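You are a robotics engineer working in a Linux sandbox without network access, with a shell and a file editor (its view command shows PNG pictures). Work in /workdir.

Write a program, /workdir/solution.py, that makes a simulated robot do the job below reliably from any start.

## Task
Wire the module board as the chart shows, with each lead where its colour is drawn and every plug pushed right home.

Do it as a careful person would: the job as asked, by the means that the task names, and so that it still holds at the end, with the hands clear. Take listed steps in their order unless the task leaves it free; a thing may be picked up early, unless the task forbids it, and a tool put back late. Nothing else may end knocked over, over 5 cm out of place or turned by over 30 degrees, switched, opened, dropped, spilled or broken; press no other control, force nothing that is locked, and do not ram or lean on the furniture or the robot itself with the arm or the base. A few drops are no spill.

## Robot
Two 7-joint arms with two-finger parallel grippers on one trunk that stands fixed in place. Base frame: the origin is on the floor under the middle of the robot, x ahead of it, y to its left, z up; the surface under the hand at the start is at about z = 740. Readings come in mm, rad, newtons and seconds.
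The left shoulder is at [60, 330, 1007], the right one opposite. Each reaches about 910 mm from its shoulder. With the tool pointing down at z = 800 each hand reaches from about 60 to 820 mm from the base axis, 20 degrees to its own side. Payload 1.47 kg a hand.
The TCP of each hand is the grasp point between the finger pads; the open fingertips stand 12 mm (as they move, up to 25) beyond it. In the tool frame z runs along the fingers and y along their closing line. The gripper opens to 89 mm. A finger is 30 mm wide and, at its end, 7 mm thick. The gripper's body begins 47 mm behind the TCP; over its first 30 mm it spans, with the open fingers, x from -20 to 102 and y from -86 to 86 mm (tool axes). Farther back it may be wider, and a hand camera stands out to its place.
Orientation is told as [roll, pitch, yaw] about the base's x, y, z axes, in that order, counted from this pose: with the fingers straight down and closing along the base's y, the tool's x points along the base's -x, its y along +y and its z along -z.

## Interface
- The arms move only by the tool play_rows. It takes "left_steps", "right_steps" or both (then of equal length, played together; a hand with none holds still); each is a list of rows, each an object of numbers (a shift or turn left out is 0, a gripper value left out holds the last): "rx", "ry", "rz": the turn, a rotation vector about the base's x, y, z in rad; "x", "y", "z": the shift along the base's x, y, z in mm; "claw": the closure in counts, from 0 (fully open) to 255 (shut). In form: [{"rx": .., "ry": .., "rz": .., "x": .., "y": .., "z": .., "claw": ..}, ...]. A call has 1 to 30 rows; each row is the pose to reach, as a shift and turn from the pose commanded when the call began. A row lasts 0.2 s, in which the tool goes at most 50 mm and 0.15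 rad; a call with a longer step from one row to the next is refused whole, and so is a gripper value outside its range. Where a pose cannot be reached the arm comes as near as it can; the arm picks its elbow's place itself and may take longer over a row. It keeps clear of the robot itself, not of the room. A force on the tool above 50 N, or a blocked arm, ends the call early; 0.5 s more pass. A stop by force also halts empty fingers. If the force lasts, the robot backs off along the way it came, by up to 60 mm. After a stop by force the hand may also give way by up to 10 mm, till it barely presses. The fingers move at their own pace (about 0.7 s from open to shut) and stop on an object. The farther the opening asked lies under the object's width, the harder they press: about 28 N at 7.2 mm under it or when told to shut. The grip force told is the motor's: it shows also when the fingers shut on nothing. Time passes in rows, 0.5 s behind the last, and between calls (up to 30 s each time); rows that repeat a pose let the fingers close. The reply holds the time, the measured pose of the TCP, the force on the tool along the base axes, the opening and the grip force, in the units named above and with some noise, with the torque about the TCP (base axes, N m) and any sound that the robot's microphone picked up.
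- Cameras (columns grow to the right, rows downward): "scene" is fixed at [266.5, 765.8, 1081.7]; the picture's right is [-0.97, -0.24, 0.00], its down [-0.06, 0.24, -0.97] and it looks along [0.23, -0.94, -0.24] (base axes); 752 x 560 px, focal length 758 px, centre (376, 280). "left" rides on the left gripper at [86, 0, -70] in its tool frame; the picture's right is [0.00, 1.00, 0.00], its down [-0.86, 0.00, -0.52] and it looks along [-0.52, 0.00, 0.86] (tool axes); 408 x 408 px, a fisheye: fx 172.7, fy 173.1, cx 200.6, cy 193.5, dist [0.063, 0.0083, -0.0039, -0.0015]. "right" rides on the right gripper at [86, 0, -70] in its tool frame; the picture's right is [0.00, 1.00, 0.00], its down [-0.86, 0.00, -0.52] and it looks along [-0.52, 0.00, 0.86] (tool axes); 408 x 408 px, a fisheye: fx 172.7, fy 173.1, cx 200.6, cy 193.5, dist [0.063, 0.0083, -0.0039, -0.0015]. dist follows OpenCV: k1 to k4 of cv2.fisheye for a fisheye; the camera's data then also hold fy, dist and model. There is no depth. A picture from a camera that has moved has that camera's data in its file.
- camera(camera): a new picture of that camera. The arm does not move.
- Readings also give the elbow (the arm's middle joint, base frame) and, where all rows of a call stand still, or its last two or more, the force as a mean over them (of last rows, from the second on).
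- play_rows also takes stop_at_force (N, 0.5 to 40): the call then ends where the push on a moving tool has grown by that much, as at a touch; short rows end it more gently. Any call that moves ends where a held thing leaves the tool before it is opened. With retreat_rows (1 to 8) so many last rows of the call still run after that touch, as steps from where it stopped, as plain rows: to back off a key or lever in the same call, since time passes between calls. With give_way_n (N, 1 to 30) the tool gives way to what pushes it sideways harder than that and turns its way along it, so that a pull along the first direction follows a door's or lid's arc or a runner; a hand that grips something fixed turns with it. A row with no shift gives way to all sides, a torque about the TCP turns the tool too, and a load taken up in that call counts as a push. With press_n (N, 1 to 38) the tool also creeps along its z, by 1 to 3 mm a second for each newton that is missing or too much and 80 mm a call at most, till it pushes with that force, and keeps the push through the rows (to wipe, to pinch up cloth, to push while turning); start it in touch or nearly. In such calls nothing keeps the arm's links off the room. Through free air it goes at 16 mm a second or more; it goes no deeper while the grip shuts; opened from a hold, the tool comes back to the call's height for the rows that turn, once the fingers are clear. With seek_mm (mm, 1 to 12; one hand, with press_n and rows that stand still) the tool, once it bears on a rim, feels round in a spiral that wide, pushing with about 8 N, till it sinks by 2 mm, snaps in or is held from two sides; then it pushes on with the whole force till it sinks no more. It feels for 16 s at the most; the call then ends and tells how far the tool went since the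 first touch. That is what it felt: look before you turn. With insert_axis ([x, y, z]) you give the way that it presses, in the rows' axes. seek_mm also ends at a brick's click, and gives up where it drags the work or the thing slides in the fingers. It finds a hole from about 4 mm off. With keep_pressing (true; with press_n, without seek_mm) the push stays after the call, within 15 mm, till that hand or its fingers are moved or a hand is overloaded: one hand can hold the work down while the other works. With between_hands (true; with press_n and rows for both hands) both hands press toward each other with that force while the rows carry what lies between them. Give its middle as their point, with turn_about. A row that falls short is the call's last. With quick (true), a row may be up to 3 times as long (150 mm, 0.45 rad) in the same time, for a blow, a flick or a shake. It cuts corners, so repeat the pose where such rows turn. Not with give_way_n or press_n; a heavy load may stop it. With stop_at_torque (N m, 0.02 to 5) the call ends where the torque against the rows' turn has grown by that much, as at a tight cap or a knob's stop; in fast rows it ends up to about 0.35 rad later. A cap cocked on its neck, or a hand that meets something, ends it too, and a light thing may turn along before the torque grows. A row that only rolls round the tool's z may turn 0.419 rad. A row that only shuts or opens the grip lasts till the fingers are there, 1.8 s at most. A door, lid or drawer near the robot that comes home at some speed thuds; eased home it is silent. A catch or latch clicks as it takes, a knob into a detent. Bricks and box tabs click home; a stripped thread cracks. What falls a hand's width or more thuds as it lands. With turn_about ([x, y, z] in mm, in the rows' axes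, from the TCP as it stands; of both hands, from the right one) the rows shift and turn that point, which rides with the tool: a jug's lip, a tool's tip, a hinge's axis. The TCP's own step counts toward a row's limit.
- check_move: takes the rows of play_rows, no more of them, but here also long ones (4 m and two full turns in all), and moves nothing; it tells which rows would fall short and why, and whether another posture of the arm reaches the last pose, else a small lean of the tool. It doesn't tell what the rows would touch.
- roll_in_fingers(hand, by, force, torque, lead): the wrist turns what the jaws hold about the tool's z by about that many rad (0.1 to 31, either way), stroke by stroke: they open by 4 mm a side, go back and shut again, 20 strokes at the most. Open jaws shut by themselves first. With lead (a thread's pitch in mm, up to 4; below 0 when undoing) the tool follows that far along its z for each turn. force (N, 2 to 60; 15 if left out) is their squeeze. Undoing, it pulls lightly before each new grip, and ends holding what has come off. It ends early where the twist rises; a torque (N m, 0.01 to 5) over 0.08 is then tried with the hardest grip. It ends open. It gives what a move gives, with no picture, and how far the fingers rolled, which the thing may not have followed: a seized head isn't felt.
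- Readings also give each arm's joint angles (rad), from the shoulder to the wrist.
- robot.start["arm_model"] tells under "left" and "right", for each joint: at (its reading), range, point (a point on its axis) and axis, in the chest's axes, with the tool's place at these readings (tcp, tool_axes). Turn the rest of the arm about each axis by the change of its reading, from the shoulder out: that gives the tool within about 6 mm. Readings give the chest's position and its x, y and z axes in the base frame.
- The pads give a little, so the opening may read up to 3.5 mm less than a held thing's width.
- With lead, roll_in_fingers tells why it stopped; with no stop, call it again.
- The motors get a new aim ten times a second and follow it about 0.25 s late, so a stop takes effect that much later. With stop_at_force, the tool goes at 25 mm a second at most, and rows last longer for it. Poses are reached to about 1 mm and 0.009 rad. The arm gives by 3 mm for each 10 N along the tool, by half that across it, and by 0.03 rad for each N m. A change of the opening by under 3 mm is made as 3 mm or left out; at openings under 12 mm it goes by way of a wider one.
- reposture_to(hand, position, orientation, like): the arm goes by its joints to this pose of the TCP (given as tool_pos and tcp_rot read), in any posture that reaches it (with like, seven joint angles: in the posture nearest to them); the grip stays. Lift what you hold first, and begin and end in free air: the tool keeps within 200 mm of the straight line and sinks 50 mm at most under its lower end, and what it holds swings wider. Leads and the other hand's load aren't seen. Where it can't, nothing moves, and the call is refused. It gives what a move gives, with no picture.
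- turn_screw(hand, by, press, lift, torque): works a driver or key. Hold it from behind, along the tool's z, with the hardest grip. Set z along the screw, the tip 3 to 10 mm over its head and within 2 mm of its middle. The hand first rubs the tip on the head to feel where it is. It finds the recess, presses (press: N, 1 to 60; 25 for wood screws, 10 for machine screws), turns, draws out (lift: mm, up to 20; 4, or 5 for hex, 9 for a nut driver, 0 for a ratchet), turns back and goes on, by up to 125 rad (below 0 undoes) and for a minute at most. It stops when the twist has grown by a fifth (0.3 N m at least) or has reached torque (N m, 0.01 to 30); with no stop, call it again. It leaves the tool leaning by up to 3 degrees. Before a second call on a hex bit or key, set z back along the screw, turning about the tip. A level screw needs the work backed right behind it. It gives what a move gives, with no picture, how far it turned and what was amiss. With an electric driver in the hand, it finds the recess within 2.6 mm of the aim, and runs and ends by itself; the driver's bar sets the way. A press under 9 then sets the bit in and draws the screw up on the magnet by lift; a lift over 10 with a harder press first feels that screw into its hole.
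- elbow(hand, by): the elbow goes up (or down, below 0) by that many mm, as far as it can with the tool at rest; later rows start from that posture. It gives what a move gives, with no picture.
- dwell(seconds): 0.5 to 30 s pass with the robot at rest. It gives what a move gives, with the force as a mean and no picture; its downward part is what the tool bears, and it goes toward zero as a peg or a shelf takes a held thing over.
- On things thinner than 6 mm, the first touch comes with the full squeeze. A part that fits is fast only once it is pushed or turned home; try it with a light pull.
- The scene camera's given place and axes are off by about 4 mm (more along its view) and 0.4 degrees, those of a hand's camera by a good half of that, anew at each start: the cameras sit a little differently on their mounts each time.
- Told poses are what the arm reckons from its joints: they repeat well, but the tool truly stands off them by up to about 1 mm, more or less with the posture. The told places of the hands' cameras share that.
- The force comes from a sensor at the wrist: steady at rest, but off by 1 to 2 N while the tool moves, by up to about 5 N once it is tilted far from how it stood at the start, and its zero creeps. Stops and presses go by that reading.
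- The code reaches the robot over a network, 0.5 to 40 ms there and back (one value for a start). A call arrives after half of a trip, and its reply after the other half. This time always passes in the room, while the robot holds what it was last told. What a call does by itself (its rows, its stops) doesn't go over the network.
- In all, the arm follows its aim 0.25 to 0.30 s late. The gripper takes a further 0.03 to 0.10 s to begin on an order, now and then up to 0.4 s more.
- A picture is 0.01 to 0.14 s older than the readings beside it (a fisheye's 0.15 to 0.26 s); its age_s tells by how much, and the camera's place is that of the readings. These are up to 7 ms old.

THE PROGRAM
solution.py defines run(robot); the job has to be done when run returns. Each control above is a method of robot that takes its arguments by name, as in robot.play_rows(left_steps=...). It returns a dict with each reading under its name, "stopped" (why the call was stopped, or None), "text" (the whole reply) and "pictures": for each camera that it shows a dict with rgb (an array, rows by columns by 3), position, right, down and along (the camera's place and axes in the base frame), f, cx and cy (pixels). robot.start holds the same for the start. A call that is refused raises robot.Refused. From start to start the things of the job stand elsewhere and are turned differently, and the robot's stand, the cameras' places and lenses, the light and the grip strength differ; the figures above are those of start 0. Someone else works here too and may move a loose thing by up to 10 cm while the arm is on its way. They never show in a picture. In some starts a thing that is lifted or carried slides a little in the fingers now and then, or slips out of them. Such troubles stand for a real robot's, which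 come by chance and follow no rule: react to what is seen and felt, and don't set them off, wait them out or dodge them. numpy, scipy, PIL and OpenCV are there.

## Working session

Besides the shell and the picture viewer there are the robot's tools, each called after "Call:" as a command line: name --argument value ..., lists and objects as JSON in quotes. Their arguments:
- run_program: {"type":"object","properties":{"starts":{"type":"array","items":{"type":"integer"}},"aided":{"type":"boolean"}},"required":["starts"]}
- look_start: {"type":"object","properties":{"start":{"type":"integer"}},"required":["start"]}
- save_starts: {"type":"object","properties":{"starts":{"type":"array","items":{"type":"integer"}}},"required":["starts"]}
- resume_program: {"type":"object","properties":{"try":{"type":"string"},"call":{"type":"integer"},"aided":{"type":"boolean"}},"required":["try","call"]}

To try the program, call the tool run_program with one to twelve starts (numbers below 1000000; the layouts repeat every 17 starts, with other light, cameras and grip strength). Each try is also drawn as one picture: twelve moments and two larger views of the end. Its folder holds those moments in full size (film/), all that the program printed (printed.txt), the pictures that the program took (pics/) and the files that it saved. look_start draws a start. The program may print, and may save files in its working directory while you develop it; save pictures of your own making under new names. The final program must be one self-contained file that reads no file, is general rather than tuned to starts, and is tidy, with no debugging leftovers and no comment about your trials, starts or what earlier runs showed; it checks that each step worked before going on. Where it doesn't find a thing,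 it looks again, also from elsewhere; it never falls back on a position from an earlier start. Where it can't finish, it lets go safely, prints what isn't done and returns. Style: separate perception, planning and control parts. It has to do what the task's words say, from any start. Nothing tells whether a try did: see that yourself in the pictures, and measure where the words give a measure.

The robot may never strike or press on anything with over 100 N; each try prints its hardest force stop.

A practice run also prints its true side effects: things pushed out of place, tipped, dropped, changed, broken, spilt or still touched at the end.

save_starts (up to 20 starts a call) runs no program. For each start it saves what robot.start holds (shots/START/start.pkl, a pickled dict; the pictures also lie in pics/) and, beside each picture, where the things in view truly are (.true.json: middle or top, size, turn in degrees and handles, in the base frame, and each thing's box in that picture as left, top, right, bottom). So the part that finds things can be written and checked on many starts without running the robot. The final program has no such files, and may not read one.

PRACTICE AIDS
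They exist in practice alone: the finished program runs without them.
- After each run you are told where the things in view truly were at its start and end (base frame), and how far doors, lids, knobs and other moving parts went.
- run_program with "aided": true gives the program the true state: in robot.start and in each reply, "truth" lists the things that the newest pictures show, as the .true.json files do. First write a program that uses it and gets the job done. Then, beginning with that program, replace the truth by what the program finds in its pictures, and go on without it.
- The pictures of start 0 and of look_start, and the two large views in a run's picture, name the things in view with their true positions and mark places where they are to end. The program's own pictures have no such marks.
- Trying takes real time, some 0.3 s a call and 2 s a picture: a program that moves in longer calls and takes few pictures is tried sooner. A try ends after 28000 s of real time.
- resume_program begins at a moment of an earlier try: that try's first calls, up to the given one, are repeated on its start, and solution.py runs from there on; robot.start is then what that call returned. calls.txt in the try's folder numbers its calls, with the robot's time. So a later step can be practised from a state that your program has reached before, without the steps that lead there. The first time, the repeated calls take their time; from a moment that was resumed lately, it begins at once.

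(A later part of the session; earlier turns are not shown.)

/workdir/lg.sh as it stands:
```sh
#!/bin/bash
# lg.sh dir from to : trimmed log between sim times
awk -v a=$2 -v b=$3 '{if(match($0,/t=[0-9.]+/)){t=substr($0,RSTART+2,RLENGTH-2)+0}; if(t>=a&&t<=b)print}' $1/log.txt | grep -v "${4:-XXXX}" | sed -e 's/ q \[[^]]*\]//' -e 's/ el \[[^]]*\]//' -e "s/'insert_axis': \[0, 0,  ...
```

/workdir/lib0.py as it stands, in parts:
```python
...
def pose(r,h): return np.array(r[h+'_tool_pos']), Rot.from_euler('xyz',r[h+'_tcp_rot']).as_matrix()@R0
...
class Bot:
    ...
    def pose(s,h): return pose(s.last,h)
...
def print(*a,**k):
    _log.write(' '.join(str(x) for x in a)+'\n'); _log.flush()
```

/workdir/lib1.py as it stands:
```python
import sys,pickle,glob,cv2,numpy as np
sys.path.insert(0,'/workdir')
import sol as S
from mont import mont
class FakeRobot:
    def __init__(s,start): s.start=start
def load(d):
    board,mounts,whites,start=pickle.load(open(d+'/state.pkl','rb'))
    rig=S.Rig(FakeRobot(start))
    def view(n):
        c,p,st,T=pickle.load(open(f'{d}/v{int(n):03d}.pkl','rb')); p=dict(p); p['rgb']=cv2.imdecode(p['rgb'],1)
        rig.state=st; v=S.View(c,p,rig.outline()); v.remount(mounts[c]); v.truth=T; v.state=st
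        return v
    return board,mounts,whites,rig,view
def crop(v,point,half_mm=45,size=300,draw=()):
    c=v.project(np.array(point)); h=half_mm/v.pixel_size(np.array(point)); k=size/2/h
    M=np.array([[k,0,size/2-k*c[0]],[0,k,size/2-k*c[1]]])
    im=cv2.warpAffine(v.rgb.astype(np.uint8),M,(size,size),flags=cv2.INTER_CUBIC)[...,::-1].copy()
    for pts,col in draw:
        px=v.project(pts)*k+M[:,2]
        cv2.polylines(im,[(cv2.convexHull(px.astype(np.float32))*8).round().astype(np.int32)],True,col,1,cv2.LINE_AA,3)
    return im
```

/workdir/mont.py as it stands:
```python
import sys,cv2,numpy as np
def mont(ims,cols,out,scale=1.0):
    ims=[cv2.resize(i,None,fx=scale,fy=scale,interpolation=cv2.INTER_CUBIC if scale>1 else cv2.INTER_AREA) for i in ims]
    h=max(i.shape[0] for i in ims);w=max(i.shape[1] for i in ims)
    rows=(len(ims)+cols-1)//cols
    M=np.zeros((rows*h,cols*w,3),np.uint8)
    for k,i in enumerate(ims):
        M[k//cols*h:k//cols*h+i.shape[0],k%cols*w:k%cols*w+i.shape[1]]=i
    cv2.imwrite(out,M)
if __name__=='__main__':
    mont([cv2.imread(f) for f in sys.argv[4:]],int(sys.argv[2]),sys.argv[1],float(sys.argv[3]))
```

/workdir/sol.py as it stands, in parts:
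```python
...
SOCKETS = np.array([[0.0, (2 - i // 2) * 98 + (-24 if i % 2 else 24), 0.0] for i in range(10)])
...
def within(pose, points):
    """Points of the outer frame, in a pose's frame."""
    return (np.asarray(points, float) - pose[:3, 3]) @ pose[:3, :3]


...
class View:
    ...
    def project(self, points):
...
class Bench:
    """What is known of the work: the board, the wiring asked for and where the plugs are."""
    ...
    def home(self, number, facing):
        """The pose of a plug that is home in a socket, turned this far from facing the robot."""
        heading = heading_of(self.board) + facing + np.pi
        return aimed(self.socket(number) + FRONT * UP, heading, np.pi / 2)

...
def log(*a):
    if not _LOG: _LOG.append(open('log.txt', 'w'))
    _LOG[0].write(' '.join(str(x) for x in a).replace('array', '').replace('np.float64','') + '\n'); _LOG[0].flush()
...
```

```bash
cd /workdir && ./lg.sh runs/029_start15 575 626 "swing\|rows" | head -60; ./lg.sh runs/029_start15 195 240 "swing\|rows" | head -40;  sed -n 1,453p src/p2.py | grep -n "^def \|^class "
```

```text
 PIC 55 right
 PIC 56 scene
SURVEY blue [-108. -16. -29.] h-7 p-0 m0.82 err [-0.7 -0.7 -0.3] tilt 90
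SURVEY blue [-115. -7. -11.] h-16 p18 m0.79 err [-6.9 8.7 18.] tilt 90
SURVEY black [-93. 76. -29.] h17 p-0 m0.81 err [-0.9 -1.1 -0.3] tilt 90
SURVEY black [-308. -77. 1.] h-63 p38 m0.75 err [-215. -153.7 29.5] tilt 90
 PIC 57 right
 PIC 58 scene
SURVEY blue [-108. -15. -26.] h-12 p13 m0.85 err [-0.4 0.5 2.8] tilt 90
SURVEY blue [-111. -8. -11.] h-16 p20 m0.77 err [-3.1 7.7 18.1] tilt 90
SURVEY black [-93. 75. -29.] h17 p-0 m0.81 err [-0.7 -1.2 -0.3] tilt 90
SURVEY black [-308. -77. 1.] h-63 p38 m0.75 err [-215. -153.7 29.5] tilt 90
NO WAY right [432. 132. 890.] 0
NO WAY right [432. 132. 890.] 0
 PIC 59 right
 PIC 60 right
 PIC 61 right
 PIC 62 right
 PIC 63 scene
SURVEY yellow [-155. 166. -23.] h179 p13 m0.74 err [1.9 -1.6 0.3] tilt 78
SURVEY blue [-108. -16. -29.] h-6 p-0 m0.84 err [-0.5 -0.9 -0.3] tilt 90
SURVEY blue [-95. 29. -29.] h-4 p-0 m0.78 err [-0.9 -0.4 -0.3] tilt 90
SURVEY black [-93. 76. -29.] h17 p-0 m0.83 err [-0.6 -1.1 -0.3] tilt 90
SURVEY black [-323. 65. -29.] h-43 p-0 m0.59 err [-175. -80.9 -0.3] tilt 90
JOB t=599 yellow [-155. 166. -23.] h179 p13 l lean30 d5 a-2 r0 o30 -> 4 f0 turn1 c1.0
 PIC 64 left
CLOSE yellow [-155. 166. -24.] h179 p14 m0.84 err [1.9 -1.5 -0.] tilt 78
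 REJOB t=613 yellow [-155. 166. -24.] h179 p14 l lean30 d5 a-2 r0 o30 -> 4 f0 turn1 c1.0
 PIC 65 left
CLOSE yellow [-155. 166. -24.] h179 p14 m0.85 err [1.8 -1.5 -0.1] tilt 78
 REJOB t=616 yellow [-155. 166. -24.] h179 p14 l lean30 d5 a-2 r0 o30 -> 4 f0 turn1 c1.0
MISSED [0.3 -1. 6.3] 30.1
SETBACK the plug is not between the fingers
 PIC 66 left
 PIC 67 scene
SURVEY yellow [-156. 165. -24.] h179 p14 m0.86 err [0.9 -2.3 -0.4] tilt 77
SURVEY blue [-94. 28. -29.] h-4 p-0 m0.83 err [-0.5 -1.6 -0.3] tilt 90
SURVEY blue [-108. -17. -29.] h-7 p-0 m0.83 err [-0.3 -2.1 -0.3] tilt 90
SURVEY black [-93. 75. -29.] h17 p-0 m0.83 err [-0.6 -1.8 -0.3] tilt 90
SURVEY black [-307. -83. -8.] h-74 p37 m0.76 err [-214.6 -159.5 21.] tilt 90
JOB t=626 yellow [-156. 165. -24.] h179 p14 l lean30 d5 a-2 r0 o30 -> 4 f0 turn1 c5.5
PRESSED True True [-0.3 1.7 -2.5]
 TAMPED -0.1 10.2
 PIC 23 right
 PIC 24 scene
SURVEY red [-112. 230. -29.] h-16 p-0 m0.81 err [0.4 -1.4 -0.3] tilt 90
SURVEY red [-99. 274. -29.] h-17 p-0 m0.81 err [0.1 -1.5 -0.3] tilt 90
SURVEY yellow [-91. -54. -24.] h1 p14 m0.85 err [-1. 0.2 4.7] tilt 90
SURVEY yellow [-86. -101. -29.] h3 p-0 m0.84 err [0.5 -0.5 -0.3] tilt 90
SURVEY blue [-109. -18. -24.] h-5 p14 m0.86 err [-0.6 -1.4 5.] tilt 90
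SURVEY blue [-117. -17. -3.] h-5 p21 m0.75 err [-8.7 -1.1 25.5] tilt 90
SURVEY black [-311. -11. -29.] h-83 p-0 m0.83 err [-166.2 -137.8 -0.3] tilt 90
SURVEY black [-328. -14. -29.] h101 p-0 m0.83 err [-183. -141. -0.3] tilt 90
JOB t=218 blue [-117. -17. -3.] h-5 p21 r lean30 d5 a-2 r0 o30 -> 3 f15 turn-160 c3.5
 PIC 25 right
CLOSE blue [-123. -17. -2.] h175 p-1 m0.09 err [-14.8 -0.4 26.5] tilt 90
SETBACK the plug is not where it was
 PIC 26 right
 PIC 27 scene
SURVEY red [-112. 230. -29.] h-16 p-0 m0.81 err [0.3 -1.3 -0.3] tilt 90
SURVEY red [-100. 274. -29.] h-16 p-0 m0.81 err [-0.1 -1.4 -0.3] tilt 90
SURVEY yellow [-91. -54. -25.] h1 p13 m0.87 err [-0.9 0.1 4.2] tilt 90
SURVEY yellow [-86. -101. -29.] h3 p-0 m0.83 err [0.5 -0.6 -0.3] tilt 90
SURVEY blue [-109. -18. -24.] h-5 p13 m0.88 err [-0.8 -1.3 4.5] tilt 90
SURVEY blue [-114. -17. -12.] h-5 p18 m0.84 err [-5.3 -1.1 16.7] tilt 90
SURVEY black [-118. 95. -26.] h30 p-2 m0.77 err [-1.1 -3.4 2.2] tilt 90
SURVEY black [-120. 90. -14.] h34 p15 m0.77 err [-3.7 -8.4 14.8] tilt 90
JOB t=234 black [-120. 90. -14.] h34 p15 r lean30 d5 a-2 r0 o30 -> 7 f-30 turn116 c4.0
7:def sample(image, pixels):
16:def smoothstep(values, low, high):
20:def colour_evidence(rgb, colour, free, span):
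37:class View:
94:def find_rings(view, plane, xs, ys):
115:def find_board(views):
130:def sight_sockets(view, board):
138:def calibrate(views, board, height_spread):
167:def white_of(views, board):
182:def read_chart(view, board, white):
211:def board_marks(colour):
225:class Sight:
247:def likely_middles(sights, board):
273:def plug_guesses(sights, board, middles):
297:def outline_distance(view, poses, pixels):
308:class Patch:
339:def patches_around(sights, poses):
343:def outline_match(sights, poses):
350:def fit_outline(sights, poses_of, spread):
365:def fit_lying(sights, poses):
372:def fit_plug(sights, board, middle, heading, pitch):
383:def oddness(board, pose):
390:def fit_either_way(colour, sights, board, middle, heading, pitch):
400:def find_touching(colour, sights, board, middles):
427:def find_plugs(colour, sights, board, count):
450:def standing_match(sights, home):
```

```bash
cd /workdir && sed -n 215,453p src/p2.py
```

```text
    marks += [block(*RAISED_PARTS[:, 0], a, b, 0, RAISED_PARTS[1, 2], 50)
              for a, b in zip(edges, edges[1:])]
    if colour in ("black", "blue"):
        marks += [block(BASE_PLATE[0, 0], MODULES[0, 0], a, b, BENCH, -2, 50)
                  for a, b in zip(edges, edges[1:])]
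        marks += [block(*MODULES[:, 0], y - 2, y + 2, -3 if abs(y) < 200 else BENCH, -2, 50)
                  for y in edges[::2]]
    return marks


class Sight:
    """What one view shows of one colour, and where the view can tell."""

    def __init__(self, view, colour, white, board, ignore=()):
        self.view = view
        free = view.free_pixels()
        self.value = colour_evidence(view.rgb / white, colour, free > 0, 45 if view.fisheye else 35)
        marks = [carried(board, mark) for mark in board_marks(colour)]
        marks += [carried(plug.pose, part) for plug in ignore for part in PLUG_PARTS]
        self.known = free * ~view.covered_by(marks, 1)
        self.both = np.dstack([self.value * self.known, self.known])

    def at(self, points):
        """Evidence (times its certainty) and certainty at points in space."""
        return np.moveaxis(sample(self.both, self.view.project(points)), -1, 0)

    def weight(self, point):
        """How exactly this view places a thing at this point, per mm."""
        mount_error = 0.5 if self.view.fisheye else 1.5
        return 1 / np.hypot(mount_error, 0.5 * self.view.pixel_size(point))


def likely_middles(sights, board):
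    """Points that look like the inside of a plug's body from every view that shows them."""
    step = 3.0
    x, y = np.meshgrid(*(np.arange(low, high, step) for low, high in WORK_ZONE.T[:2]))
    found = []
    for height in BENCH + BODY_HALF + np.array([0, 6, 13, 20, 28, 36, 45, 55, 67, 80]):
        points = carried(board, np.dstack([x, y, np.full_like(x, height)]))
        shown = np.array([[cv2.GaussianBlur(layer, None, 3.5 / step) for layer in sight.at(points)]
                          for sight in sights])
        lacking = (shown[:, 1] - shown[:, 0]).max(axis=0)
        score = shown[:, 0].sum(axis=0) / (shown[:, 1].sum(axis=0) + 0.3) - 0.5 * lacking
        clear = box_distance(within(board, points), MODULES) > BODY_HALF - 3
        good = clear & (score > 0.36) & (score > cv2.dilate(score, np.ones((5, 5), np.uint8)) - 0.08)
        found.append(np.column_stack([points[good], score[good] - 0.002 * (height - BENCH)]))
    found = np.vstack(found)
    return found[np.argsort(-found[:, 3])[:260], :3]


# Probes on and around a plug: along its axis, across it, and whether the plug is there.
PROBES = np.array([(s, across, 1) for s in (-14, -3, 8) for across in (-4, 4)]
                  + [(s, 0, 1) for s in (-34, -24, 16, 20, 25)]
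                  + [(s, side * across, -1) for side in (-1, 1)
                     for s, across in ((-27, 8), (-12, 13), (6, 13), (22, 9))]
                  + [(35, 0, -1), (39, 0, -1)], float)


def plug_guesses(sights, board, middles):
    """Rough plug poses as (score, middle, heading, pitch), the best first."""
    if not len(middles):
        return []
    angles = np.array([(heading, pitch * DEG) for pitch in (-40, -20, 0, 20, 40, 60, 80)
                       for heading in np.arange(0, 360, 12 / np.cos(pitch * DEG)) * DEG])
    axes = Rotation.from_euler("ZY", angles).apply([1, 0, 0])
    total, weight = np.zeros((2, len(middles), len(axes)))
    for sight in sights:
        across = np.cross(axes, unit(middles - sight.view.pose[:3, 3])[:, None])
        points = (middles[:, None, None] + axes[:, None] * PROBES[:, :1]
                  + unit(across)[:, :, None] * PROBES[:, 1:2])
        value, known = sight.at(points)
        trust = sight.weight(middles)[:, None] * np.linalg.norm(across, axis=-1)
        total += trust * ((2 * value - known) @ PROBES[:, 2])
        weight += trust * (0.7 * known.sum(axis=-1) + 0.3 * len(PROBES))
    height = within(board, middles)[:, 2:] - BENCH - BODY_HALF
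    sunk = np.maximum(0, TIP * np.abs(axes[:, 2]) - 4 - height)
    score = total / weight - 0.02 * sunk - 0.001 * height - 0.05 * np.abs(axes[:, 2])
    best = score.argmax(axis=1)
    return sorted(((score[k, b], middles[k], *angles[b]) for k, b in enumerate(best)),
                  key=lambda guess: -guess[0])


def outline_distance(view, poses, pixels):
    """How many pixels outside the outline of some plugs these pixels are."""
    nearest = np.inf
    for pose, part in itertools.product(poses, PLUG_PARTS):
        corners = view.project(carried(pose, part))
        corners = corners[cv2.convexHull(corners.astype(np.float32), returnPoints=False).ravel()]
        outward = unit(np.roll(corners, -1, axis=0) - corners)[:, ::-1] * [1, -1]
        nearest = np.minimum(nearest, (pixels @ outward.T - (corners * outward).sum(axis=1)).max(axis=1))
    return nearest


class Patch:
    """The pixels of a sight around some plugs, for comparing them with the plugs' outline."""

    def __init__(self, sight, poses):
        view = self.view = sight.view
        middle = poses[0][:3, 3]
        margin = 1.5 + 4 / view.pixel_size(middle)
        corners = view.project(np.vstack([carried(pose, np.vstack(PLUG_PARTS[:3])) for pose in poses]))
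        low = np.clip(corners.min(axis=0) - margin, 0, view.shape[::-1]).astype(int)
        high = np.clip(corners.max(axis=0) + margin + 1, 0, view.shape[::-1]).astype(int)
        pixels = np.mgrid[low[0]:high[0], low[1]:high[1]].reshape(2, -1).T
        near = outline_distance(view, poses, pixels) < margin
        known = sight.known[pixels[:, 1], pixels[:, 0]] > 0
        self.pixels = pixels[near & known]
        self.value = sight.value[self.pixels[:, 1], self.pixels[:, 0]]
        self.shown = len(self.pixels) / max(1, near.sum())
        self.trust = sight.weight(middle)
        self.scale = 0.25 * view.pixel_size(middle) ** 1.5 * self.trust

    def outline(self, poses):
        return 0.5 - 0.5 * np.tanh(outline_distance(self.view, poses, self.pixels) / 1.1)

    def misses(self, poses):
        return self.scale * (self.outline(poses) - self.value)

    def match(self, poses):
        outline = self.outline(poses)
        common = np.minimum(outline, self.value).sum()
        return common / (outline.sum() + 0.5 * (self.value.sum() - common) + 1e-6)


def patches_around(sights, poses):
    return [patch for patch in (Patch(sight, poses) for sight in sights) if patch.shown > 0.15]


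def outline_match(sights, poses):
    """How well plugs in these poses agree with the sights, from 0 to 1."""
    patches = patches_around(sights, poses)
    trust = [patch.trust * patch.shown for patch in patches]
    return np.dot(trust, [patch.match(poses) for patch in patches]) / (sum(trust) + 0.03)


def fit_outline(sights, poses_of, spread):
    """Fit poses_of(values) to the sights, each value being about zero within its spread."""
    scaled = np.zeros(len(spread))
    for _ in range(2):
        patches = patches_around(sights, poses_of(scaled * spread))

        def misses(trial):
            poses = poses_of(trial * spread)
            return np.concatenate([patch.misses(poses) for patch in patches] + [trial])

        scaled = least_squares(misses, scaled, ftol=2e-3, max_nfev=10).x
    poses = poses_of(scaled * spread)
    return poses, outline_match(sights, poses)


def fit_lying(sights, poses):
    """Fit plugs that lie flat by sliding and turning them."""
    return fit_outline(sights, lambda values: [pose @ aimed([x, y, 0], turn) for pose, (x, y, turn)
                                               in zip(poses, values.reshape(-1, 3))],
                       np.tile([8, 8, 0.4], len(poses)))


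def fit_plug(sights, board, middle, heading, pitch):
    """The plug pose near a guess that fits the sights best, and how well it matches them."""
    (pose,), match = fit_outline(
        sights, lambda v: [aimed(middle + v[:3], heading + v[3], pitch + v[4], v[5])],
        np.array([8, 8, 4, 0.4, 0.2, 0.15]))
    resting = board[2, 3] + BENCH + BODY_HALF
    if pose[2, 3] - resting + 0.5 * TIP * abs(pose[2, 0]) < 3:
        (pose,), match = fit_lying(sights, [aimed(np.r_[pose[:2, 3], resting], heading_of(pose))])
    return pose, match


def oddness(board, pose):
    """How much less credible a pose is for floating in the air or having its nose up."""
    x, _, height = within(board, pose[:3, 3])
    floating = height - BENCH - BODY_HALF - TIP * abs(pose[2, 0]) if x < MODULES[0, 0] - 20 else 0
    return 0.12 * smoothstep(floating, 8, 25) + 0.06 * smoothstep(pose[2, 0], 0.05, 0.2)


def fit_either_way(colour, sights, board, middle, heading, pitch):
    """The better of the fits with the nose at the one end or at the other."""
    ahead = fit_plug(sights, board, middle, heading, pitch)
    pose = ahead[0]
    behind = fit_plug(sights, board, carried(pose, [FRONT + REAR, 0, 0]),
                      heading_of(pose) + np.pi, abs(pitch_of(pose)) * (pitch_of(pose) < 0))
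    return max((Plug(colour, pose, match - oddness(board, pose)) for pose, match in (ahead, behind)),
               key=lambda plug: plug.match)


def find_touching(colour, sights, board, middles):
    """Two plugs that lie flat against each other, in the cluster that these points lie in."""
    resting = middles[np.abs(within(board, middles)[:, 2] - BENCH - BODY_HALF) < 1]
    if not len(resting):
        return []
    grid = np.mgrid[-30:31:3, -30:31:3, 0:1].reshape(3, -1).T
    poses = np.array([aimed(resting[0] + offset, heading) for offset in grid
                      for heading in np.arange(0, 360, 12) * DEG])
    inside = PROBES[PROBES[:, 2] > 0, :2]
    points = poses[:, None, :3, 3] + inside @ poses[:, :3, :2].transpose(0, 2, 1)
    score = sum(sight.weight(resting[0]) * (sight.at(points) * [[[2]], [[-1]]]).sum(axis=(0, 2))
                for sight in sights)
    poses = poses[np.argsort(-score)[:200]]
    patches = patches_around(sights, poses)
    if not patches:
        return []
    outlines = np.array([np.concatenate([patch.scale * patch.outline([pose]) for patch in patches])
                         for pose in poses])
    overlap = outlines @ outlines.T
    alone = overlap.diagonal() - 2 * outlines @ np.concatenate([p.scale * p.value for p in patches])
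    misfit = alone + alone[:, None] + 1.2 * overlap
    misfit[distance(poses[:, None, :3, 3], poses[:, :3, 3]) < 11] = np.inf
    pair, match = fit_lying(sights, poses[list(np.unravel_index(misfit.argmin(), misfit.shape))])
    apart = distance(pair[0][:3, 3], pair[1][:3, 3]) > 11
    return [Plug(colour, pose, match) for pose in pair if apart]


def find_plugs(colour, sights, board, count):
    """Up to so many loose plugs of a colour, the surest first."""
    middles = likely_middles(sights, board)
    guesses, plugs = plug_guesses(sights, board, middles), []
    for _ in range(count + 2):
        if not guesses or guesses[0][0] < 0.3 or sum(p.match > 0.75 for p in plugs) >= count:
            break
        _, middle, heading, pitch = guesses[0]
        plug = fit_either_way(colour, sights, board, middle, heading, pitch)
        if plug.match > 0.55 and all(distance(plug.middle, p.middle) > 11 for p in plugs):
            plugs.append(plug)
        taken = np.array([[REAR - 4, -10, -14], [FRONT + 6, 10, 14]])
        guesses = [guess for guess in guesses if distance(guess[1], middle) > 8
                   and box_distance(within(plug.pose, guess[1]), taken) > 0]
    plugs = sorted(plugs, key=lambda plug: -plug.match)[:count]
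    if count == 2 and (len(plugs) < 2 or plugs[1].match < 0.72
                       or distance(plugs[0].middle, plugs[1].middle) < 30):
        pair = find_touching(colour, sights, board, middles)
        if pair and pair[0].match > max([0.7] + [plug.match - 0.02 for plug in plugs]):
            return pair
    return plugs


def standing_match(sights, home):
    """How well the sights agree with a plug that stands in a socket, whether home or not."""
    return max(fit_outline(sights, lambda v: [shifted(home, v + proud * UP)], np.array([0.4, 0.4, 5]))[1]
               for proud in (0, 8))
```

```bash
cd /workdir && for s in 7 9 18 16 14; do echo == $s; grep -E "PIC|CURE|^PRESSED|HOLD2" runs/029_start$s/log.txt | grep -B4 -A1 CURE | cut -c1-60 | tr '\n' ';'; echo; done; cat t11.py
```

```text
== 7
  PIC 16 right;  PIC 17 right;  HOLD2 gap 14.0 est [0. 0. 0.] [-0.  0.] m0.00 true [0.9 0.;PRESSED False True [-1.3  0.4  0.3];NO: CURE;  PIC 18 scene;
== 9
  PIC 26 left;  PIC 27 left;  HOLD2 gap 13.9 est [0. 0. 0.] [-0. -0.] m0.00 true [ 0.3 -;PRESSED True True [-1.4 -0.3 -0.7];NO: CURE;  PIC 28 scene;--;  PIC 45 scene;  PIC 46 left;  HOLD2 gap 13.9 est [0. 0. 0.] [-0.  0.] m0.00 true [-0.4  ;PRESSED True True [-0.7 -0.9  0.7];NO: CURE;  PIC 47 scene;
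== 18
  PIC 39 left;  PIC 40 left;  HOLD2 gap 13.9 est [0. 0. 0.] [ 0. -0.] m0.00 true [ 2.5 -;PRESSED False True [-0.7 -0.2  0.3];NO: CURE;  PIC 41 scene;--;  PIC 46 left;  PIC 47 left;  HOLD2 gap 19.6 est [0. 0. 0.] [0. 0.] m0.00 true [ 2.2 -0.;PRESSED False True [ 3.7 -1.3  7.8];NO: CURE;  PIC 48 scene;--;  PIC 53 left;  PIC 54 left;  HOLD2 gap 13.9 est [0. 0. 0.] [ 0. -0.] m0.00 true [ 5.  -;PRESSED False True [-0.7 -1.5  2.3];NO: CURE;  PIC 55 scene;
== 16
  PIC 127 left;  PIC 128 left;  HOLD2 gap 14.1 est [ 0. -0. -0.] [-0.  0.] m0.00 true [ 1.;PRESSED True True [-1.8 -0.5  0.9];NO: CURE;  PIC 129 scene;
== 14

# t11.py run pic:socket ... : crops of seated plugs with the home outline
from lib1 import *
ims=[]
for a in sys.argv[1:]:
    d,n,k=a.split(':'); board,mounts,whites,rig,view=load('runs/'+d); b=S.Bench(board); v=view(n); h=b.home(int(k),0)
    ims.append(crop(v,h[:3,3],38,300)); ims.append(crop(v,h[:3,3],38,300,[(S.carried(h,p),(0,255,255)) for p in S.PLUG_PARTS[:3:2]]))
mont(ims,6,'v/m.png',1)
```

```bash
cd /workdir && cat > t22.py <<'E'
from lib1 import *
ims=[]
for a in sys.argv[1:]:
    d,n,k=a.split(':'); board,mounts,whites,rig,view=load('runs/'+d); b=S.Bench(board); v=view(n); h=b.home(int(k),0)
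    im=crop(v,h[:3,3]+[-20,0,10],110 if v.camera=='scene' else 70,330); cv2.putText(im,a,(2,14),0,.5,(0,255,255)); ims.append(im)
mont(ims,4,'v/m.png',1)
E
python3 t22.py 029_start7:17:8 029_start7:18:8 029_start7:19:8 029_start9:27:0 029_start9:28:0 029_start9:29:0 029_start18:40:4 029_start18:41:4 029_start18:42:4 029_start18:54:7 029_start18:55:7 029_start18:56:7 029_start14:57:4 029_start14:58:4 029_start14:59:4 029_start14:64:4
```

```text
(no output)
```

View /workdir/v/m.png

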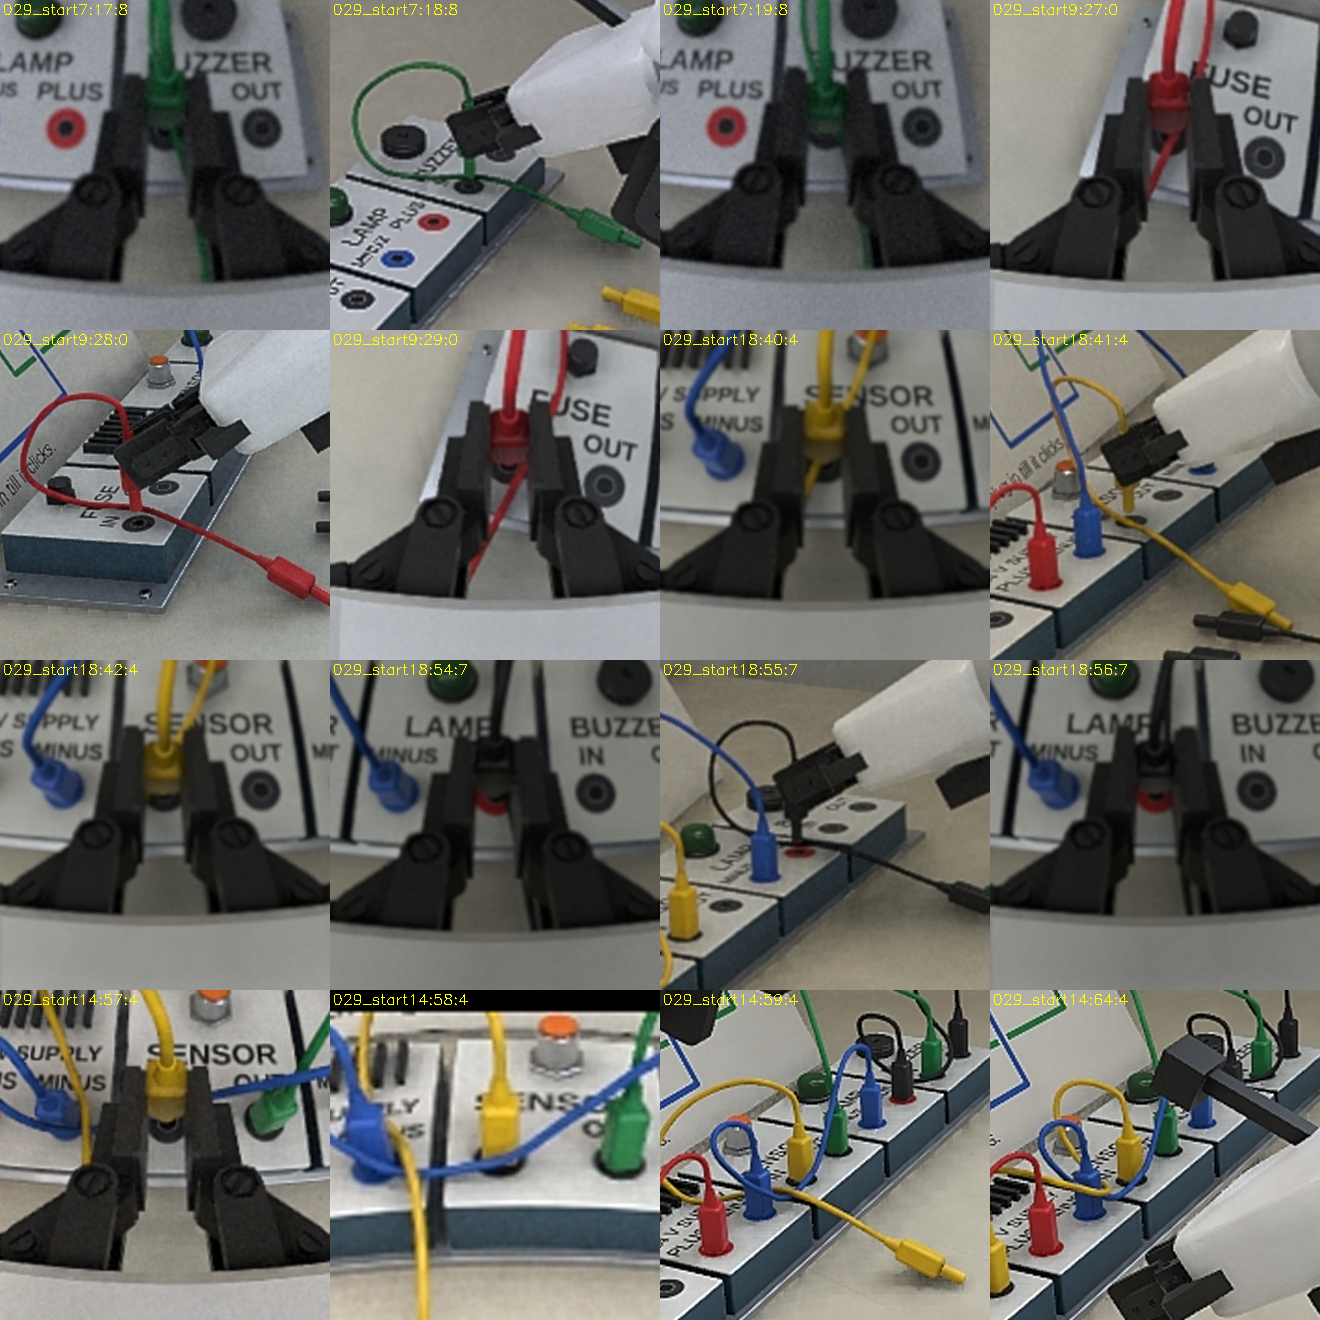

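```bash
cd /workdir && cat > t23.py <<'E'
import re,glob,sys,pickle,numpy as np
import sol as S
rows=[]
for f in sorted(sum((glob.glob(f'runs/{r}_*/log.txt') for r in sys.argv[1:]),[])):
    board=pickle.load(open(f[:-7]+'state.pkl','rb'))[0]
    L=open(f).read().split('\n'); 
    starts=[i for i,l in enumerate(L) if l.startswith('JOB')]+[len(L)]
    for a,b in zip(starts,starts[1:]):
        seg=L[a:b]; job=[l for l in seg if 'JOB' in l][-1]
        m=re.search(r'JOB t=\d+ (\w+) .* ([lr]) lean.*-> (\d) f(-?\d+) +turn(-?\d+)',job)
        if not m or not any(l.startswith('PRESSED') for l in seg): continue
        P=[np.array(re.search(r'swing \[(.*?)\]',l)[1].split(),float) for l in seg[:[i for i,l in enumerate(seg) if 'HOLD2' in l][0]] if ' swing ' in l and f' {m[2]} swing' in l]
        P=np.array(P); hi=np.where(P[:,2]>1040)[0]
        if not len(hi) or hi[-1]<len(P)-8: continue
        y=S.within(board,P[hi[-1]])[1]; own=S.SOCKETS[int(m[3]),1]
        pinched=any('CURE' in l for l in seg)
        nxt=[l for l in seg if l.startswith('SURVEY '+m[1])]
        rest=np.array(re.search(r'\[(.*?)\]',nxt[-1])[1].split(),float) if nxt else [np.nan]*3
        rows.append((y-own,int(m[4]),int(m[5]),rest[1]-own,rest[0],pinched,f[5:-8],m[1],m[3]))
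for r in sorted(rows): print('%4.0f f%3d t%4d -> y%4.0f x%4.0f'%r[:5],'PINCH' if r[5] else '',*r[6:])
E
python3 t23.py 029 027
```

```text
-611 f  0 t  20 -> y nan x nan  027_start8 yellow 1
 -80 f  0 t 153 -> y  18 x-130  029_start4 yellow 4
 -80 f  0 t 155 -> y -31 x -93  029_start16 blue 3
 -79 f 15 t 211 -> y-130 x -97  029_start15 red 0
 -79 f  0 t-170 -> y -68 x-105  029_start14 black 7
 -61 f-15 t 114 -> y-101 x-100  029_start15 black 7
 -61 f-15 t 178 -> y -85 x-156  029_start0 red 0
 -61 f-15 t 182 -> y -87 x-113  029_start18 blue 3
 -61 f-15 t 140 -> y -80 x-100  029_start16 black 7
 -61 f  0 t-173 -> y   7 x -96  029_start0 blue 3
 -60 f-15 t 160 -> y  -5 x-141  027_start11 blue 3
 -60 f  0 t 160 -> y   3 x -63 PINCH 029_start7 green 8
 -60 f  0 t 147 -> y  -4 x-112  029_start0 green 8
 -60 f  0 t-161 -> y  -1 x -97  029_start9 blue 3
 -60 f  0 t-187 -> y   9 x-122  029_start0 black 7
 -60 f  0 t -49 -> y -24 x -86  029_start4 black 7
 -60 f  0 t-181 -> y  -3 x-108  029_start14 blue 3
 -60 f  0 t 173 -> y  -8 x -96  027_start8 blue 3
 -60 f  0 t -21 -> y -11 x -71  029_start4 blue 3
 -60 f  0 t-190 -> y -26 x-132  029_start9 black 7
 -59 f  0 t 176 -> y   1 x -71  029_start4 blue 3
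 -42 f-30 t-188 -> y -15 x -70  027_start3 red 0
 -41 f-30 t 161 -> y -66 x -93  027_start3 blue 3
 -41 f-30 t-201 -> y -98 x-112  027_start6 red 0
 -41 f-15 t 178 -> y -81 x-157  027_start0 red 0
 -40 f  0 t 185 -> y  23 x -96  029_start14 red 0
 -40 f  0 t 181 -> y -20 x-112  027_start8 black 7
 -40 f  0 t  15 -> y -33 x-121  027_start0 green 5
 -40 f  0 t-200 -> y -57 x -62  027_start7 green 8
 -40 f  0 t-161 -> y   9 x -94  027_start9 blue 3
 -40 f  0 t 192 -> y  -8 x -98  027_start6 black 7
 -40 f  0 t-178 -> y  11 x -97  029_start16 green 8
 -40 f  0 t-162 -> y -64 x -43  027_start7 black 7
 -40 f  0 t-169 -> y  27 x-108  029_start18 red 0
 -40 f  0 t-157 -> y   9 x-105  029_start15 green 8
 -40 f  0 t-173 -> y  10 x -99  027_start0 blue 3
 -40 f  0 t-182 -> y  14 x-101  029_start14 green 8
 -40 f  0 t 196 -> y  36 x -87 PINCH 029_start18 yellow 4
 -40 f  0 t-190 -> y -17 x -99  029_start4 green 8
 -39 f  0 t  90 -> y -67 x-117  027_start12 black 7
 -39 f 15 t-147 -> y -52 x-167  027_start11 red 0
 -39 f 15 t-160 -> y  46 x-116  027_start7 red 0
 -39 f 15 t 200 -> y  24 x -63  027_start12 red 0
 -39 f  0 t   0 -> y -61 x-136  027_start7 black 7
 -39 f 15 t-163 -> y -50 x-118  027_start9 black 7
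 -39 f  0 t-148 -> y  -7 x -75  027_start3 black 7
 -39 f 15 t-173 -> y -39 x-118  027_start0 black 7
 -39 f  0 t-180 -> y -17 x-100  027_start11 black 7
 -21 f-15 t-171 -> y -14 x -93  027_start6 green 8
 -21 f-15 t  91 -> y -24 x -42  027_start6 yellow 4
 -21 f-15 t 151 -> y -82 x-109  029_start9 green 8
 -21 f-15 t-187 -> y  -6 x-157  029_start0 yellow 4
 -21 f-15 t 149 -> y -31 x-156  029_start4 red 0
 -20 f  0 t-184 -> y   9 x-121  027_start12 yellow 4
 -20 f  0 t-161 -> y  30 x-117  027_start11 yellow 4
 -20 f  0 t-164 -> y  14 x-101  027_start8 green 8
 -19 f  0 t 182 -> y   1 x-175  027_start7 yellow 4
 -19 f 30 t-123 -> y   8 x-129  027_start9 red 0
   0 f  0 t 165 -> y  50 x-110  027_start3 yellow 4
   0 f  0 t 172 -> y  30 x-113  027_start8 red 0
  18 f-30 t 131 -> y  22 x -93  027_start11 green 8
  20 f  0 t-172 -> y  65 x-100  027_start0 yellow 4
  21 f 15 t-138 -> y -10 x -71 PINCH 029_start9 red 0
  21 f 15 t-168 -> y  -6 x-155  029_start15 yellow 1
  39 f  0 t 174 -> y -38 x -74 PINCH 029_start18 black 7
  39 f-15 t 132 -> y -15 x -99  027_start0 green 8
  39 f-15 t 191 -> y  69 x-179  027_start8 yellow 4
  40 f-15 t-212 -> y   7 x -91  027_start12 green 8
  40 f  0 t-176 -> y  49 x-174  027_start9 yellow 4
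  40 f  0 t -15 -> y   8 x -77 PINCH 029_start9 red 0
  40 f  0 t-177 -> y  -7 x-173  029_start9 yellow 4
  41 f 15 t 181 -> y  31 x-119  027_start9 green 8
  41 f 30 t-133 -> y  72 x-113  027_start12 blue 6
  41 f 30 t-166 -> y  78 x-124  027_start3 green 8
  60 f  0 t-171 -> y  26 x-104  029_start14 yellow 4
  60 f  0 t-169 -> y  78 x-132  029_start18 green 8
  60 f 15 t-145 -> y  67 x -83  027_start7 blue 6
  60 f 15 t-145 -> y  83 x-107  029_start7 blue 6
  61 f 15 t-158 -> y 105 x-125  029_start15 blue 6
  61 f 15 t 173 -> y 114 x-158  029_start16 yellow 4
  80 f  0 t 167 -> y  12 x -87  027_start6 blue 6
  80 f 15 t-160 -> y  21 x-133  029_start7 red 2
  83 f 15 t   0 -> y  22 x-138  029_start7 red 2
  95 f-30 t -45 -> y  20 x-128  029_start15 blue 6
 101 f 15 t 192 -> y  37 x-107  029_start16 red 2
```

```bash
cd /workdir && ./lg.sh runs/029_start4 300 520 "swing\|SURVEY [grky]\|SURVEY black" | cut -c1-150 | head -120
```

```text
 t=301.1 r rows5 [586.1 126. 783.8] F [-0.2 0.3 -0.3] g29.7 {'stop_at_force': 6} 
 t=302.3 r rows2 [586.1 126.1 784.] F [-0.04 0.43 -0.32] g14.1 
 t=304.6 r rows6 [568.8 118.5 825.] F [0.2 0.6 -0.5] g14.1 {'stop_at_force': 8.0} 
 t=307.4 r rows7 [515.8 119.8 826.2] F [0.3 0.2 -0.4] g14.1 {'stop_at_force': 8.0} 
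 PIC 32 right
 HOLD2 g14.1 est [0. -0. 0.] [-0. -0.] m0.00 true [0.3 0.1 -0.6] tilt 4
 t=317.2 r rows4 [633.2 -25.3 824.3] F [-0.3 1. -1.] g14.1 {'stop_at_force': 6} 
 t=318.7 r rows7 [632.9 -25.2 812.9] F [-0.24 1.04 -1.12] g0.0 {'press_n': 12.0, 'seek_mm': 6} STOP the held thing left the tool
 t=319.9 r rows3 [633.3 -29.2 812.5] F [-0.44 1.02 -1.11] g0.0 
 t=321.0 r rows3 [633.1 -21.7 812.5] F [-0.15 1.13 -0.93] g0.0 
 t=322.2 r rows3 [632.7 -24.8 812.8] F [-0.37 0.85 -1.29] g0.0 
NO: not found
 t=323.3 r rows3 [632.5 -25.7 824.6] F [-0.3 1. -1.1] g0.0 {'stop_at_force': 15} 
 t=324.1 r rows1 [633.5 -24.4 823.9] F [-0.6 0.8 -1.] g0.0 {'stop_at_force': 6} 
 t=325.3 r rows3 [633.3 -26.1 838.5] F [-0.1 1.3 -0.8] g0.0 
 t=327.4 r rows2 [633.2 -24.7 838.8] F [-0.19 1.04 -1.14] g29.9 
 t=331.5 r rows4 [562.8 -25.8 894.5] F [-0.4 0.8 -1.] g29.9 {'stop_at_force': 3.5} 
SETBACK the plug slipped out of the fingers
 PIC 33 right
 PIC 34 scene
SEAT 6 blue 0 0.05
 PIC 35 right
 PIC 36 scene
SURVEY blue [31. -43. 10.] h-124 p11 m0.80 err [2.1 -0. -0.5] tilt 74
 PIC 37 right
 PIC 38 scene
SURVEY blue [31. -43. 10.] h-123 p11 m0.82 err [1.9 0.1 -0.7] tilt 74
NO WAY right [482. 134. 890.] 0
NO WAY right [482. 134. 890.] 0
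 PIC 39 right
 PIC 40 right
 PIC 41 right
 PIC 42 right
 PIC 43 scene
SURVEY blue [30. -43. 11.] h-119 p17 m0.86 err [1. 0.1 0.8] tilt 74
JOB t=363 blue [-0. 74. 12.] h180 p90 l lean30 d5 a-8 r0 o26 -> 3 f15 turn15 c1.3
 t=380.3 l rows2 [593.2 122.6 832.] F [0.83 1.03 0.2] g26.0 
 t=381.1 l rows1 [611.8 123.5 821.8] F [0.8 0.7 0.3] g26.0 
 t=382.6 l rows5 [632.9 122.1 811.] F [0.7 0.9 0.4] g26.0 {'stop_at_force': 6} 
 t=383.9 l rows2 [633.2 122.5 811.3] F [0.88 1.12 0.38] g14.1 
 t=385.1 l rows3 [633.3 122.7 811.7] F [4.17 -0.08 -5.89] g14.1 
 t=386.3 l rows3 [633.4 122.5 814.2] F [4.6 0.4 -7.88] g14.1 
 t=387.4 l rows3 [633.3 122.7 824.1] F [-2.31 2. 0.86] g14.1 heard: pop
 t=389.0 l rows5 [633.1 122.7 824.3] F [0.04 1.44 0.07] g14.1 
 t=389.9 l rows2 [633.1 122.2 832.9] F [1. 0.7 0.] g14.1 {'stop_at_force': 10} 
 t=391.4 l rows3 [633.7 122.8 857.] F [0.7 1.1 0.1] g0.0 {'stop_at_force': 8.0} STOP the held thing left the tool
 t=394.1 l rows9 [631.3 122.5 817.] F [0.6 0.9 1.] g0.0 {'stop_at_force': 4} STOP force
 t=395.2 l rows2 [630.7 122.6 816.2] F [0.87 0.71 0.54] g29.9 
 t=399.4 l rows4 [561. 123.2 873.9] F [0.8 0.8 0.] g29.9 {'stop_at_force': 3.5} 
SETBACK the plug is held back
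 PIC 44 left
 PIC 45 scene
SEAT 3 blue 0 0.58
 t=403.3 l rows2 [579.8 122.3 837.9] F [0.94 0.83 0.07] g26.0 
 t=406.2 l rows3 [639.3 124. 840.7] F [0.7 1. 0.5] g26.0 {'stop_at_force': 6} 
 t=407.4 l rows2 [639.3 123.9 840.7] F [0.63 0.85 0.48] g9.9 
 t=411.1 l rows16 [639.3 122.4 822.8] F [0.8 0.9 0.3] g9.9 {'stop_at_force': 4.0} 
 TAMPED -8.7 9.9
 t=412.3 l rows2 [639.2 122.2 822.5] F [0.82 0.9 0.22] g26.0 
 t=413.4 l rows3 [632.9 122.5 811.2] F [0.9 0.8 0.1] g26.0 {'stop_at_force': 10} 
 t=415.6 l rows2 [633.1 123. 811.4] F [0.94 0.9 0.44] g14.1 
 t=416.8 l rows3 [633. 122.8 815.4] F [0.86 1.03 0.08] g14.1 
 t=417.9 l rows3 [633.1 122.8 819.1] F [1. 1. -0.04] g14.1 
 t=419.5 l rows5 [633.1 122.8 819.] F [0.94 1.03 -0.07] g14.1 
 t=420.6 l rows3 [633.1 122.7 834.] F [1. 0.9 -0.1] g14.1 {'stop_at_force': 10} 
NO: CURE
 PIC 46 scene
 PIC 47 left
 t=423.4 l rows2 [633.1 122.9 861.5] F [0.9 1.2 0.] g14.1 {'stop_at_force': 3.5} 
 t=426.3 l rows3 [633.3 123.3 921.4] F [0.7 0.8 -0.1] g14.1 {'stop_at_force': 3.5} 
 t=429.3 l rows3 [659.4 122.7 866.8] F [0.8 1. 0.1] g14.1 {'stop_at_force': 3.5} 
 t=431.3 l rows2 [632.7 122.1 841.3] F [0.9 0.9 0.4] g14.1 {'stop_at_force': 3.5} 
 t=432.7 l rows4 [633.2 123.4 828.8] F [1.1 0.8 0.2] g14.1 {'stop_at_force': 6} 
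 t=433.8 l rows3 [641.9 123. 828.7] F [1.11 0.92 0.02] g14.1 
 t=440.0 l rows28 [625.5 126.7 810.7] F [2. 3.3 4.8] g14.1 {'press_n': 4, 'insert_axis': [0, 0, -1]} 
 t=441.1 l rows3 [624.2 123.7 812.7] F [0.92 1.07 0.24] g14.1 
 t=442.3 l rows3 [633. 123.4 813.3] F [0.7 0.9 0.3] g14.1 
 t=459.6 l rows7 [631. 129.1 807.4] F [0.66 0.85 8.08] g14.1 {'press_n': 12.0, 'seek_mm': 6} went [-2.4, 5.9, -3.1]
NO: not found
 t=460.8 l rows3 [631. 135.2 812.8] F [0.9 0.7 0.1] g14.1 {'stop_at_force': 15} 
 t=462.5 l rows6 [634.1 122.2 829.1] F [1. 1. 0.1] g14.1 {'stop_at_force': 6} 
 t=463.7 l rows3 [642.5 122.7 828.7] F [0.76 0.78 0.24] g14.1 
 t=469.9 l rows28 [625.7 125.9 807.3] F [1.8 2.9 4.4] g14.1 {'press_n': 4, 'insert_axis': [0, 0, -1]} 
 t=471.0 l rows3 [624.2 122.5 809.6] F [0.84 1.1 0.33] g14.1 
 t=472.1 l rows3 [634.6 122.5 810.1] F [0.7 0.8 0.3] g14.1 
 t=489.5 l rows7 [639.2 117.3 806.1] F [-0.02 1.17 8.02] g14.1 {'press_n': 12.0, 'seek_mm': 9} went [4.6, -5.0, -1.1]
NO: not found
 t=490.7 l rows3 [635. 115. 812.7] F [0.8 1.1 0.1] g14.1 {'stop_at_force': 15} 
 t=492.0 l rows4 [543.4 122.8 841.8] F [0.8 1.2 0.2] g14.1 
 t=495.2 l rows13 [543.9 122.4 782.] F [0.9 1. 0.5] g14.1 {'stop_at_force': 4} 
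 t=496.3 l rows2 [543.8 122.5 782.] F [0.9 0.97 0.42] g29.9 
 t=500.5 l rows4 [473.4 122.5 838.] F [0.9 0.9 -0.1] g29.9 {'stop_at_force': 3.5} 
REPRESSED 3 False False
 PIC 48 left
 PIC 49 scene
SURVEY blue [-102. 37. -21.] h-166 p23 m0.84 err [0.4 -0.7 0.] tilt 65
SURVEY blue [-98. 68. -19.] h-172 p3 m0.82 err [-1.4 -3.8 4.8] tilt 71
JOB t=504 green [-176. -201. -29.] h11 p-0 r lean30 d0 a-1 r0 o30 -> 8 f-0 turn-191 c4.5
 PIC 50 right
CLOSE green [-176. -200. -29.] h10 p-0 m0.85 err [-0.6 -0.6 0.4] tilt 90
 REJOB t=515 green [-176. -200. -29.] h10 p-0 r lean30 d0 a-1 r0 o30 -> 8 f-0 turn-190 c4.5
 PIC 51 right
CLOSE green [-176. -200. -29.] h10 p-0 m0.87 err [-0.9 -0.4 0.4] tilt 90
 REJOB t=518 green [-176. -200. -29.] h10 p-0 r lean30 d0 a-1 r0 o30 -> 8 f-0 turn-190 c4.5
```

```bash
cd /workdir && grep -H "left the tool" runs/0[12]*/log.txt | sed -e 's/ q \[[^]]*\]//' -e 's/ el \[[^]]*\]//' -e 's/runs.//; s/.log.txt//; s/stopped in.*//; s/  */ /g' | cut -c1-150; grep -H "slipped" runs/0[12]*/log.txt | cut -c1-60; grep -il "thud" runs/0[12]*/log.txt; ls -d runs/0[12]*_start* | wc -l
cat > t24.py <<'E'
from lib1 import *
ims=[]
for d in ['029_start0','029_start4','029_start7','029_start9','029_start14','029_start15','029_start16','029_start18']:
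    board,mounts,whites,rig,view=load('runs/'+d)
    for n in range(13,30):
        v=view(n)
        if v.camera!='scene': break
    x,y=np.meshgrid(np.arange(560,260,-1.),np.arange(330,-330,-2.),indexing='ij'); y=y+v.pose[1,3]*0
    px=v.project(np.dstack([x,y,x*0+740])).astype(np.float32)
    im=cv2.remap(v.rgb.astype(np.uint8),px[...,0],px[...,1],cv2.INTER_LINEAR)[...,::-1].copy()
    for k in (300,350,400,450): cv2.line(im,(0,560-k),(30,560-k),(0,0,255)); cv2.putText(im,str(k),(30,560-k),0,.4,(0,0,255))
    cv2.putText(im,d+' %d'%board[0,3],(2,14),0,.5,(0,255,255)); ims.append(im)
mont(ims,4,'v/m.png',1)
E
python3 t24.py
```

```text
013_start7: t=146.5 l rows3 [622.4 174.7 810.5] F [-0.2 0.5 0.2] gap 30.5 
014_start12: t=1724.1 l rows2 [584.2 122.4 810.2] F [-0.53 -1.84 3.82] gap 14.7 
016_start1: t=267.9 l rows6 [561.9 335.3 817.8] F [-0.2 0.1 0.1] gap 0.0 {'stop_at_force': 12} 
019_start1: t=152.1 l rows6 [564.8 -66.5 812. ] F [-0.2 0. 0.1] gap 0.0 {'stop_at_force': 12} 
021_start1: t=966.6 l rows1 [638.9 25.5 837.8] F [-0.1 0.4 0.4] gap 11.6 
023_start1: t=1105.8 r rows1 [639.1 -22.1 838. ] F [0.1 1.3 0. ] gap 14.0 
023_start1: t=1112.8 r rows1 [639.6 -21.9 837.2] F [1.3 0. 0.2] gap 13.2 
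025_start10: t=348.4 r rows3 [ 691. -271.9 834.6] F [ 0.64 -0.63 -0.36] gap 10.9 
025_start13: t=1125.4 l rows3 [688.2 74. 833.8] F [ 0.12 0.3 -0.42] gap 11.6 
025_start2: t=611.6 l rows3 [590.2 277.1 834.5] F [ 1.66 -1.04 -2.42] gap 10.8 
025_start2: t=710.2 l rows3 [590.7 165.7 833.9] F [ 1.1 -1.9 -1.2] gap 11.2 
025_start2: t=856.3 r rows3 [589.1 25.8 835.1] F [-0.46 -0.66 -4.2 ] gap 10.8 
025_start4: t=932.0 l rows3 [ 640.3 -171.2 835.6] F [ 0.47 0.93 -0.54] gap 11.7 
025_start4: t=1067.8 l rows3 [639. 72.8 831.5] F [-0.7 1. 0.6] gap 11.7 
025_start4: t=1120.0 l swing [ 505. 89. 1077.4] F [-0.6 0.1 0.8] gap 0.0 dq0.02 heard: thud|stopped (left hand): the held thing left the tool; the com
025_start4: t=1216.0 l rows6 [568.3 102.7 798.9] F [0. 0.1 0.1] gap 0.0 {'stop_at_force': 12} 
025_start4: t=1396.7 l swing [ 511.9 94.7 1066.9] F [-0.5 0.1 0.5] gap 0.0 dq0.03 heard: thud|stopped (left hand): the held thing left the tool; the c
026_start10: t=933.8 r rows18 [ 691.6 -318.8 840. ] F [ 0.4 -0.7 2.5] gap 14.1 {'stop_at_force': 10} 
026_start10: t=998.0 r rows3 [ 690. -271.5 839.1] F [ 0.46 -0.72 -0.65] gap 11.2 
029_start16: t=347.9 r rows3 [632.5 27.8 817. ] F [ 0.8 2.91 -7.85] gap 14.7 
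029_start4: t=318.7 r rows7 [632.9 -25.2 812.9] F [-0.24 1.04 -1.12] gap 0.0 {'press_n': 12.0, 'insert_axis': [0, 0, -1], 'seek_mm': 6} 
029_start4: t=391.4 l rows3 [633.7 122.8 857. ] F [0.7 1.1 0.1] gap 0.0 {'stop_at_force': 8.0} 
029_start9: t=1083.6 l rows3 [631.7 122.7 812.3] F [ 0.99 0.12 -1.63] gap 0.0 
runs/014_start12/log.txt:SETBACK the plug slipped out of the
runs/025_start4/log.txt:SETBACK the plug slipped out of the 
runs/025_start4/log.txt:SETBACK the plug slipped out of the 
runs/029_start4/log.txt:SETBACK the plug slipped out of the 
runs/013_start3/log.txt
runs/023_start1/log.txt
runs/025_start4/log.txt
runs/029_start15/log.txt
48
```

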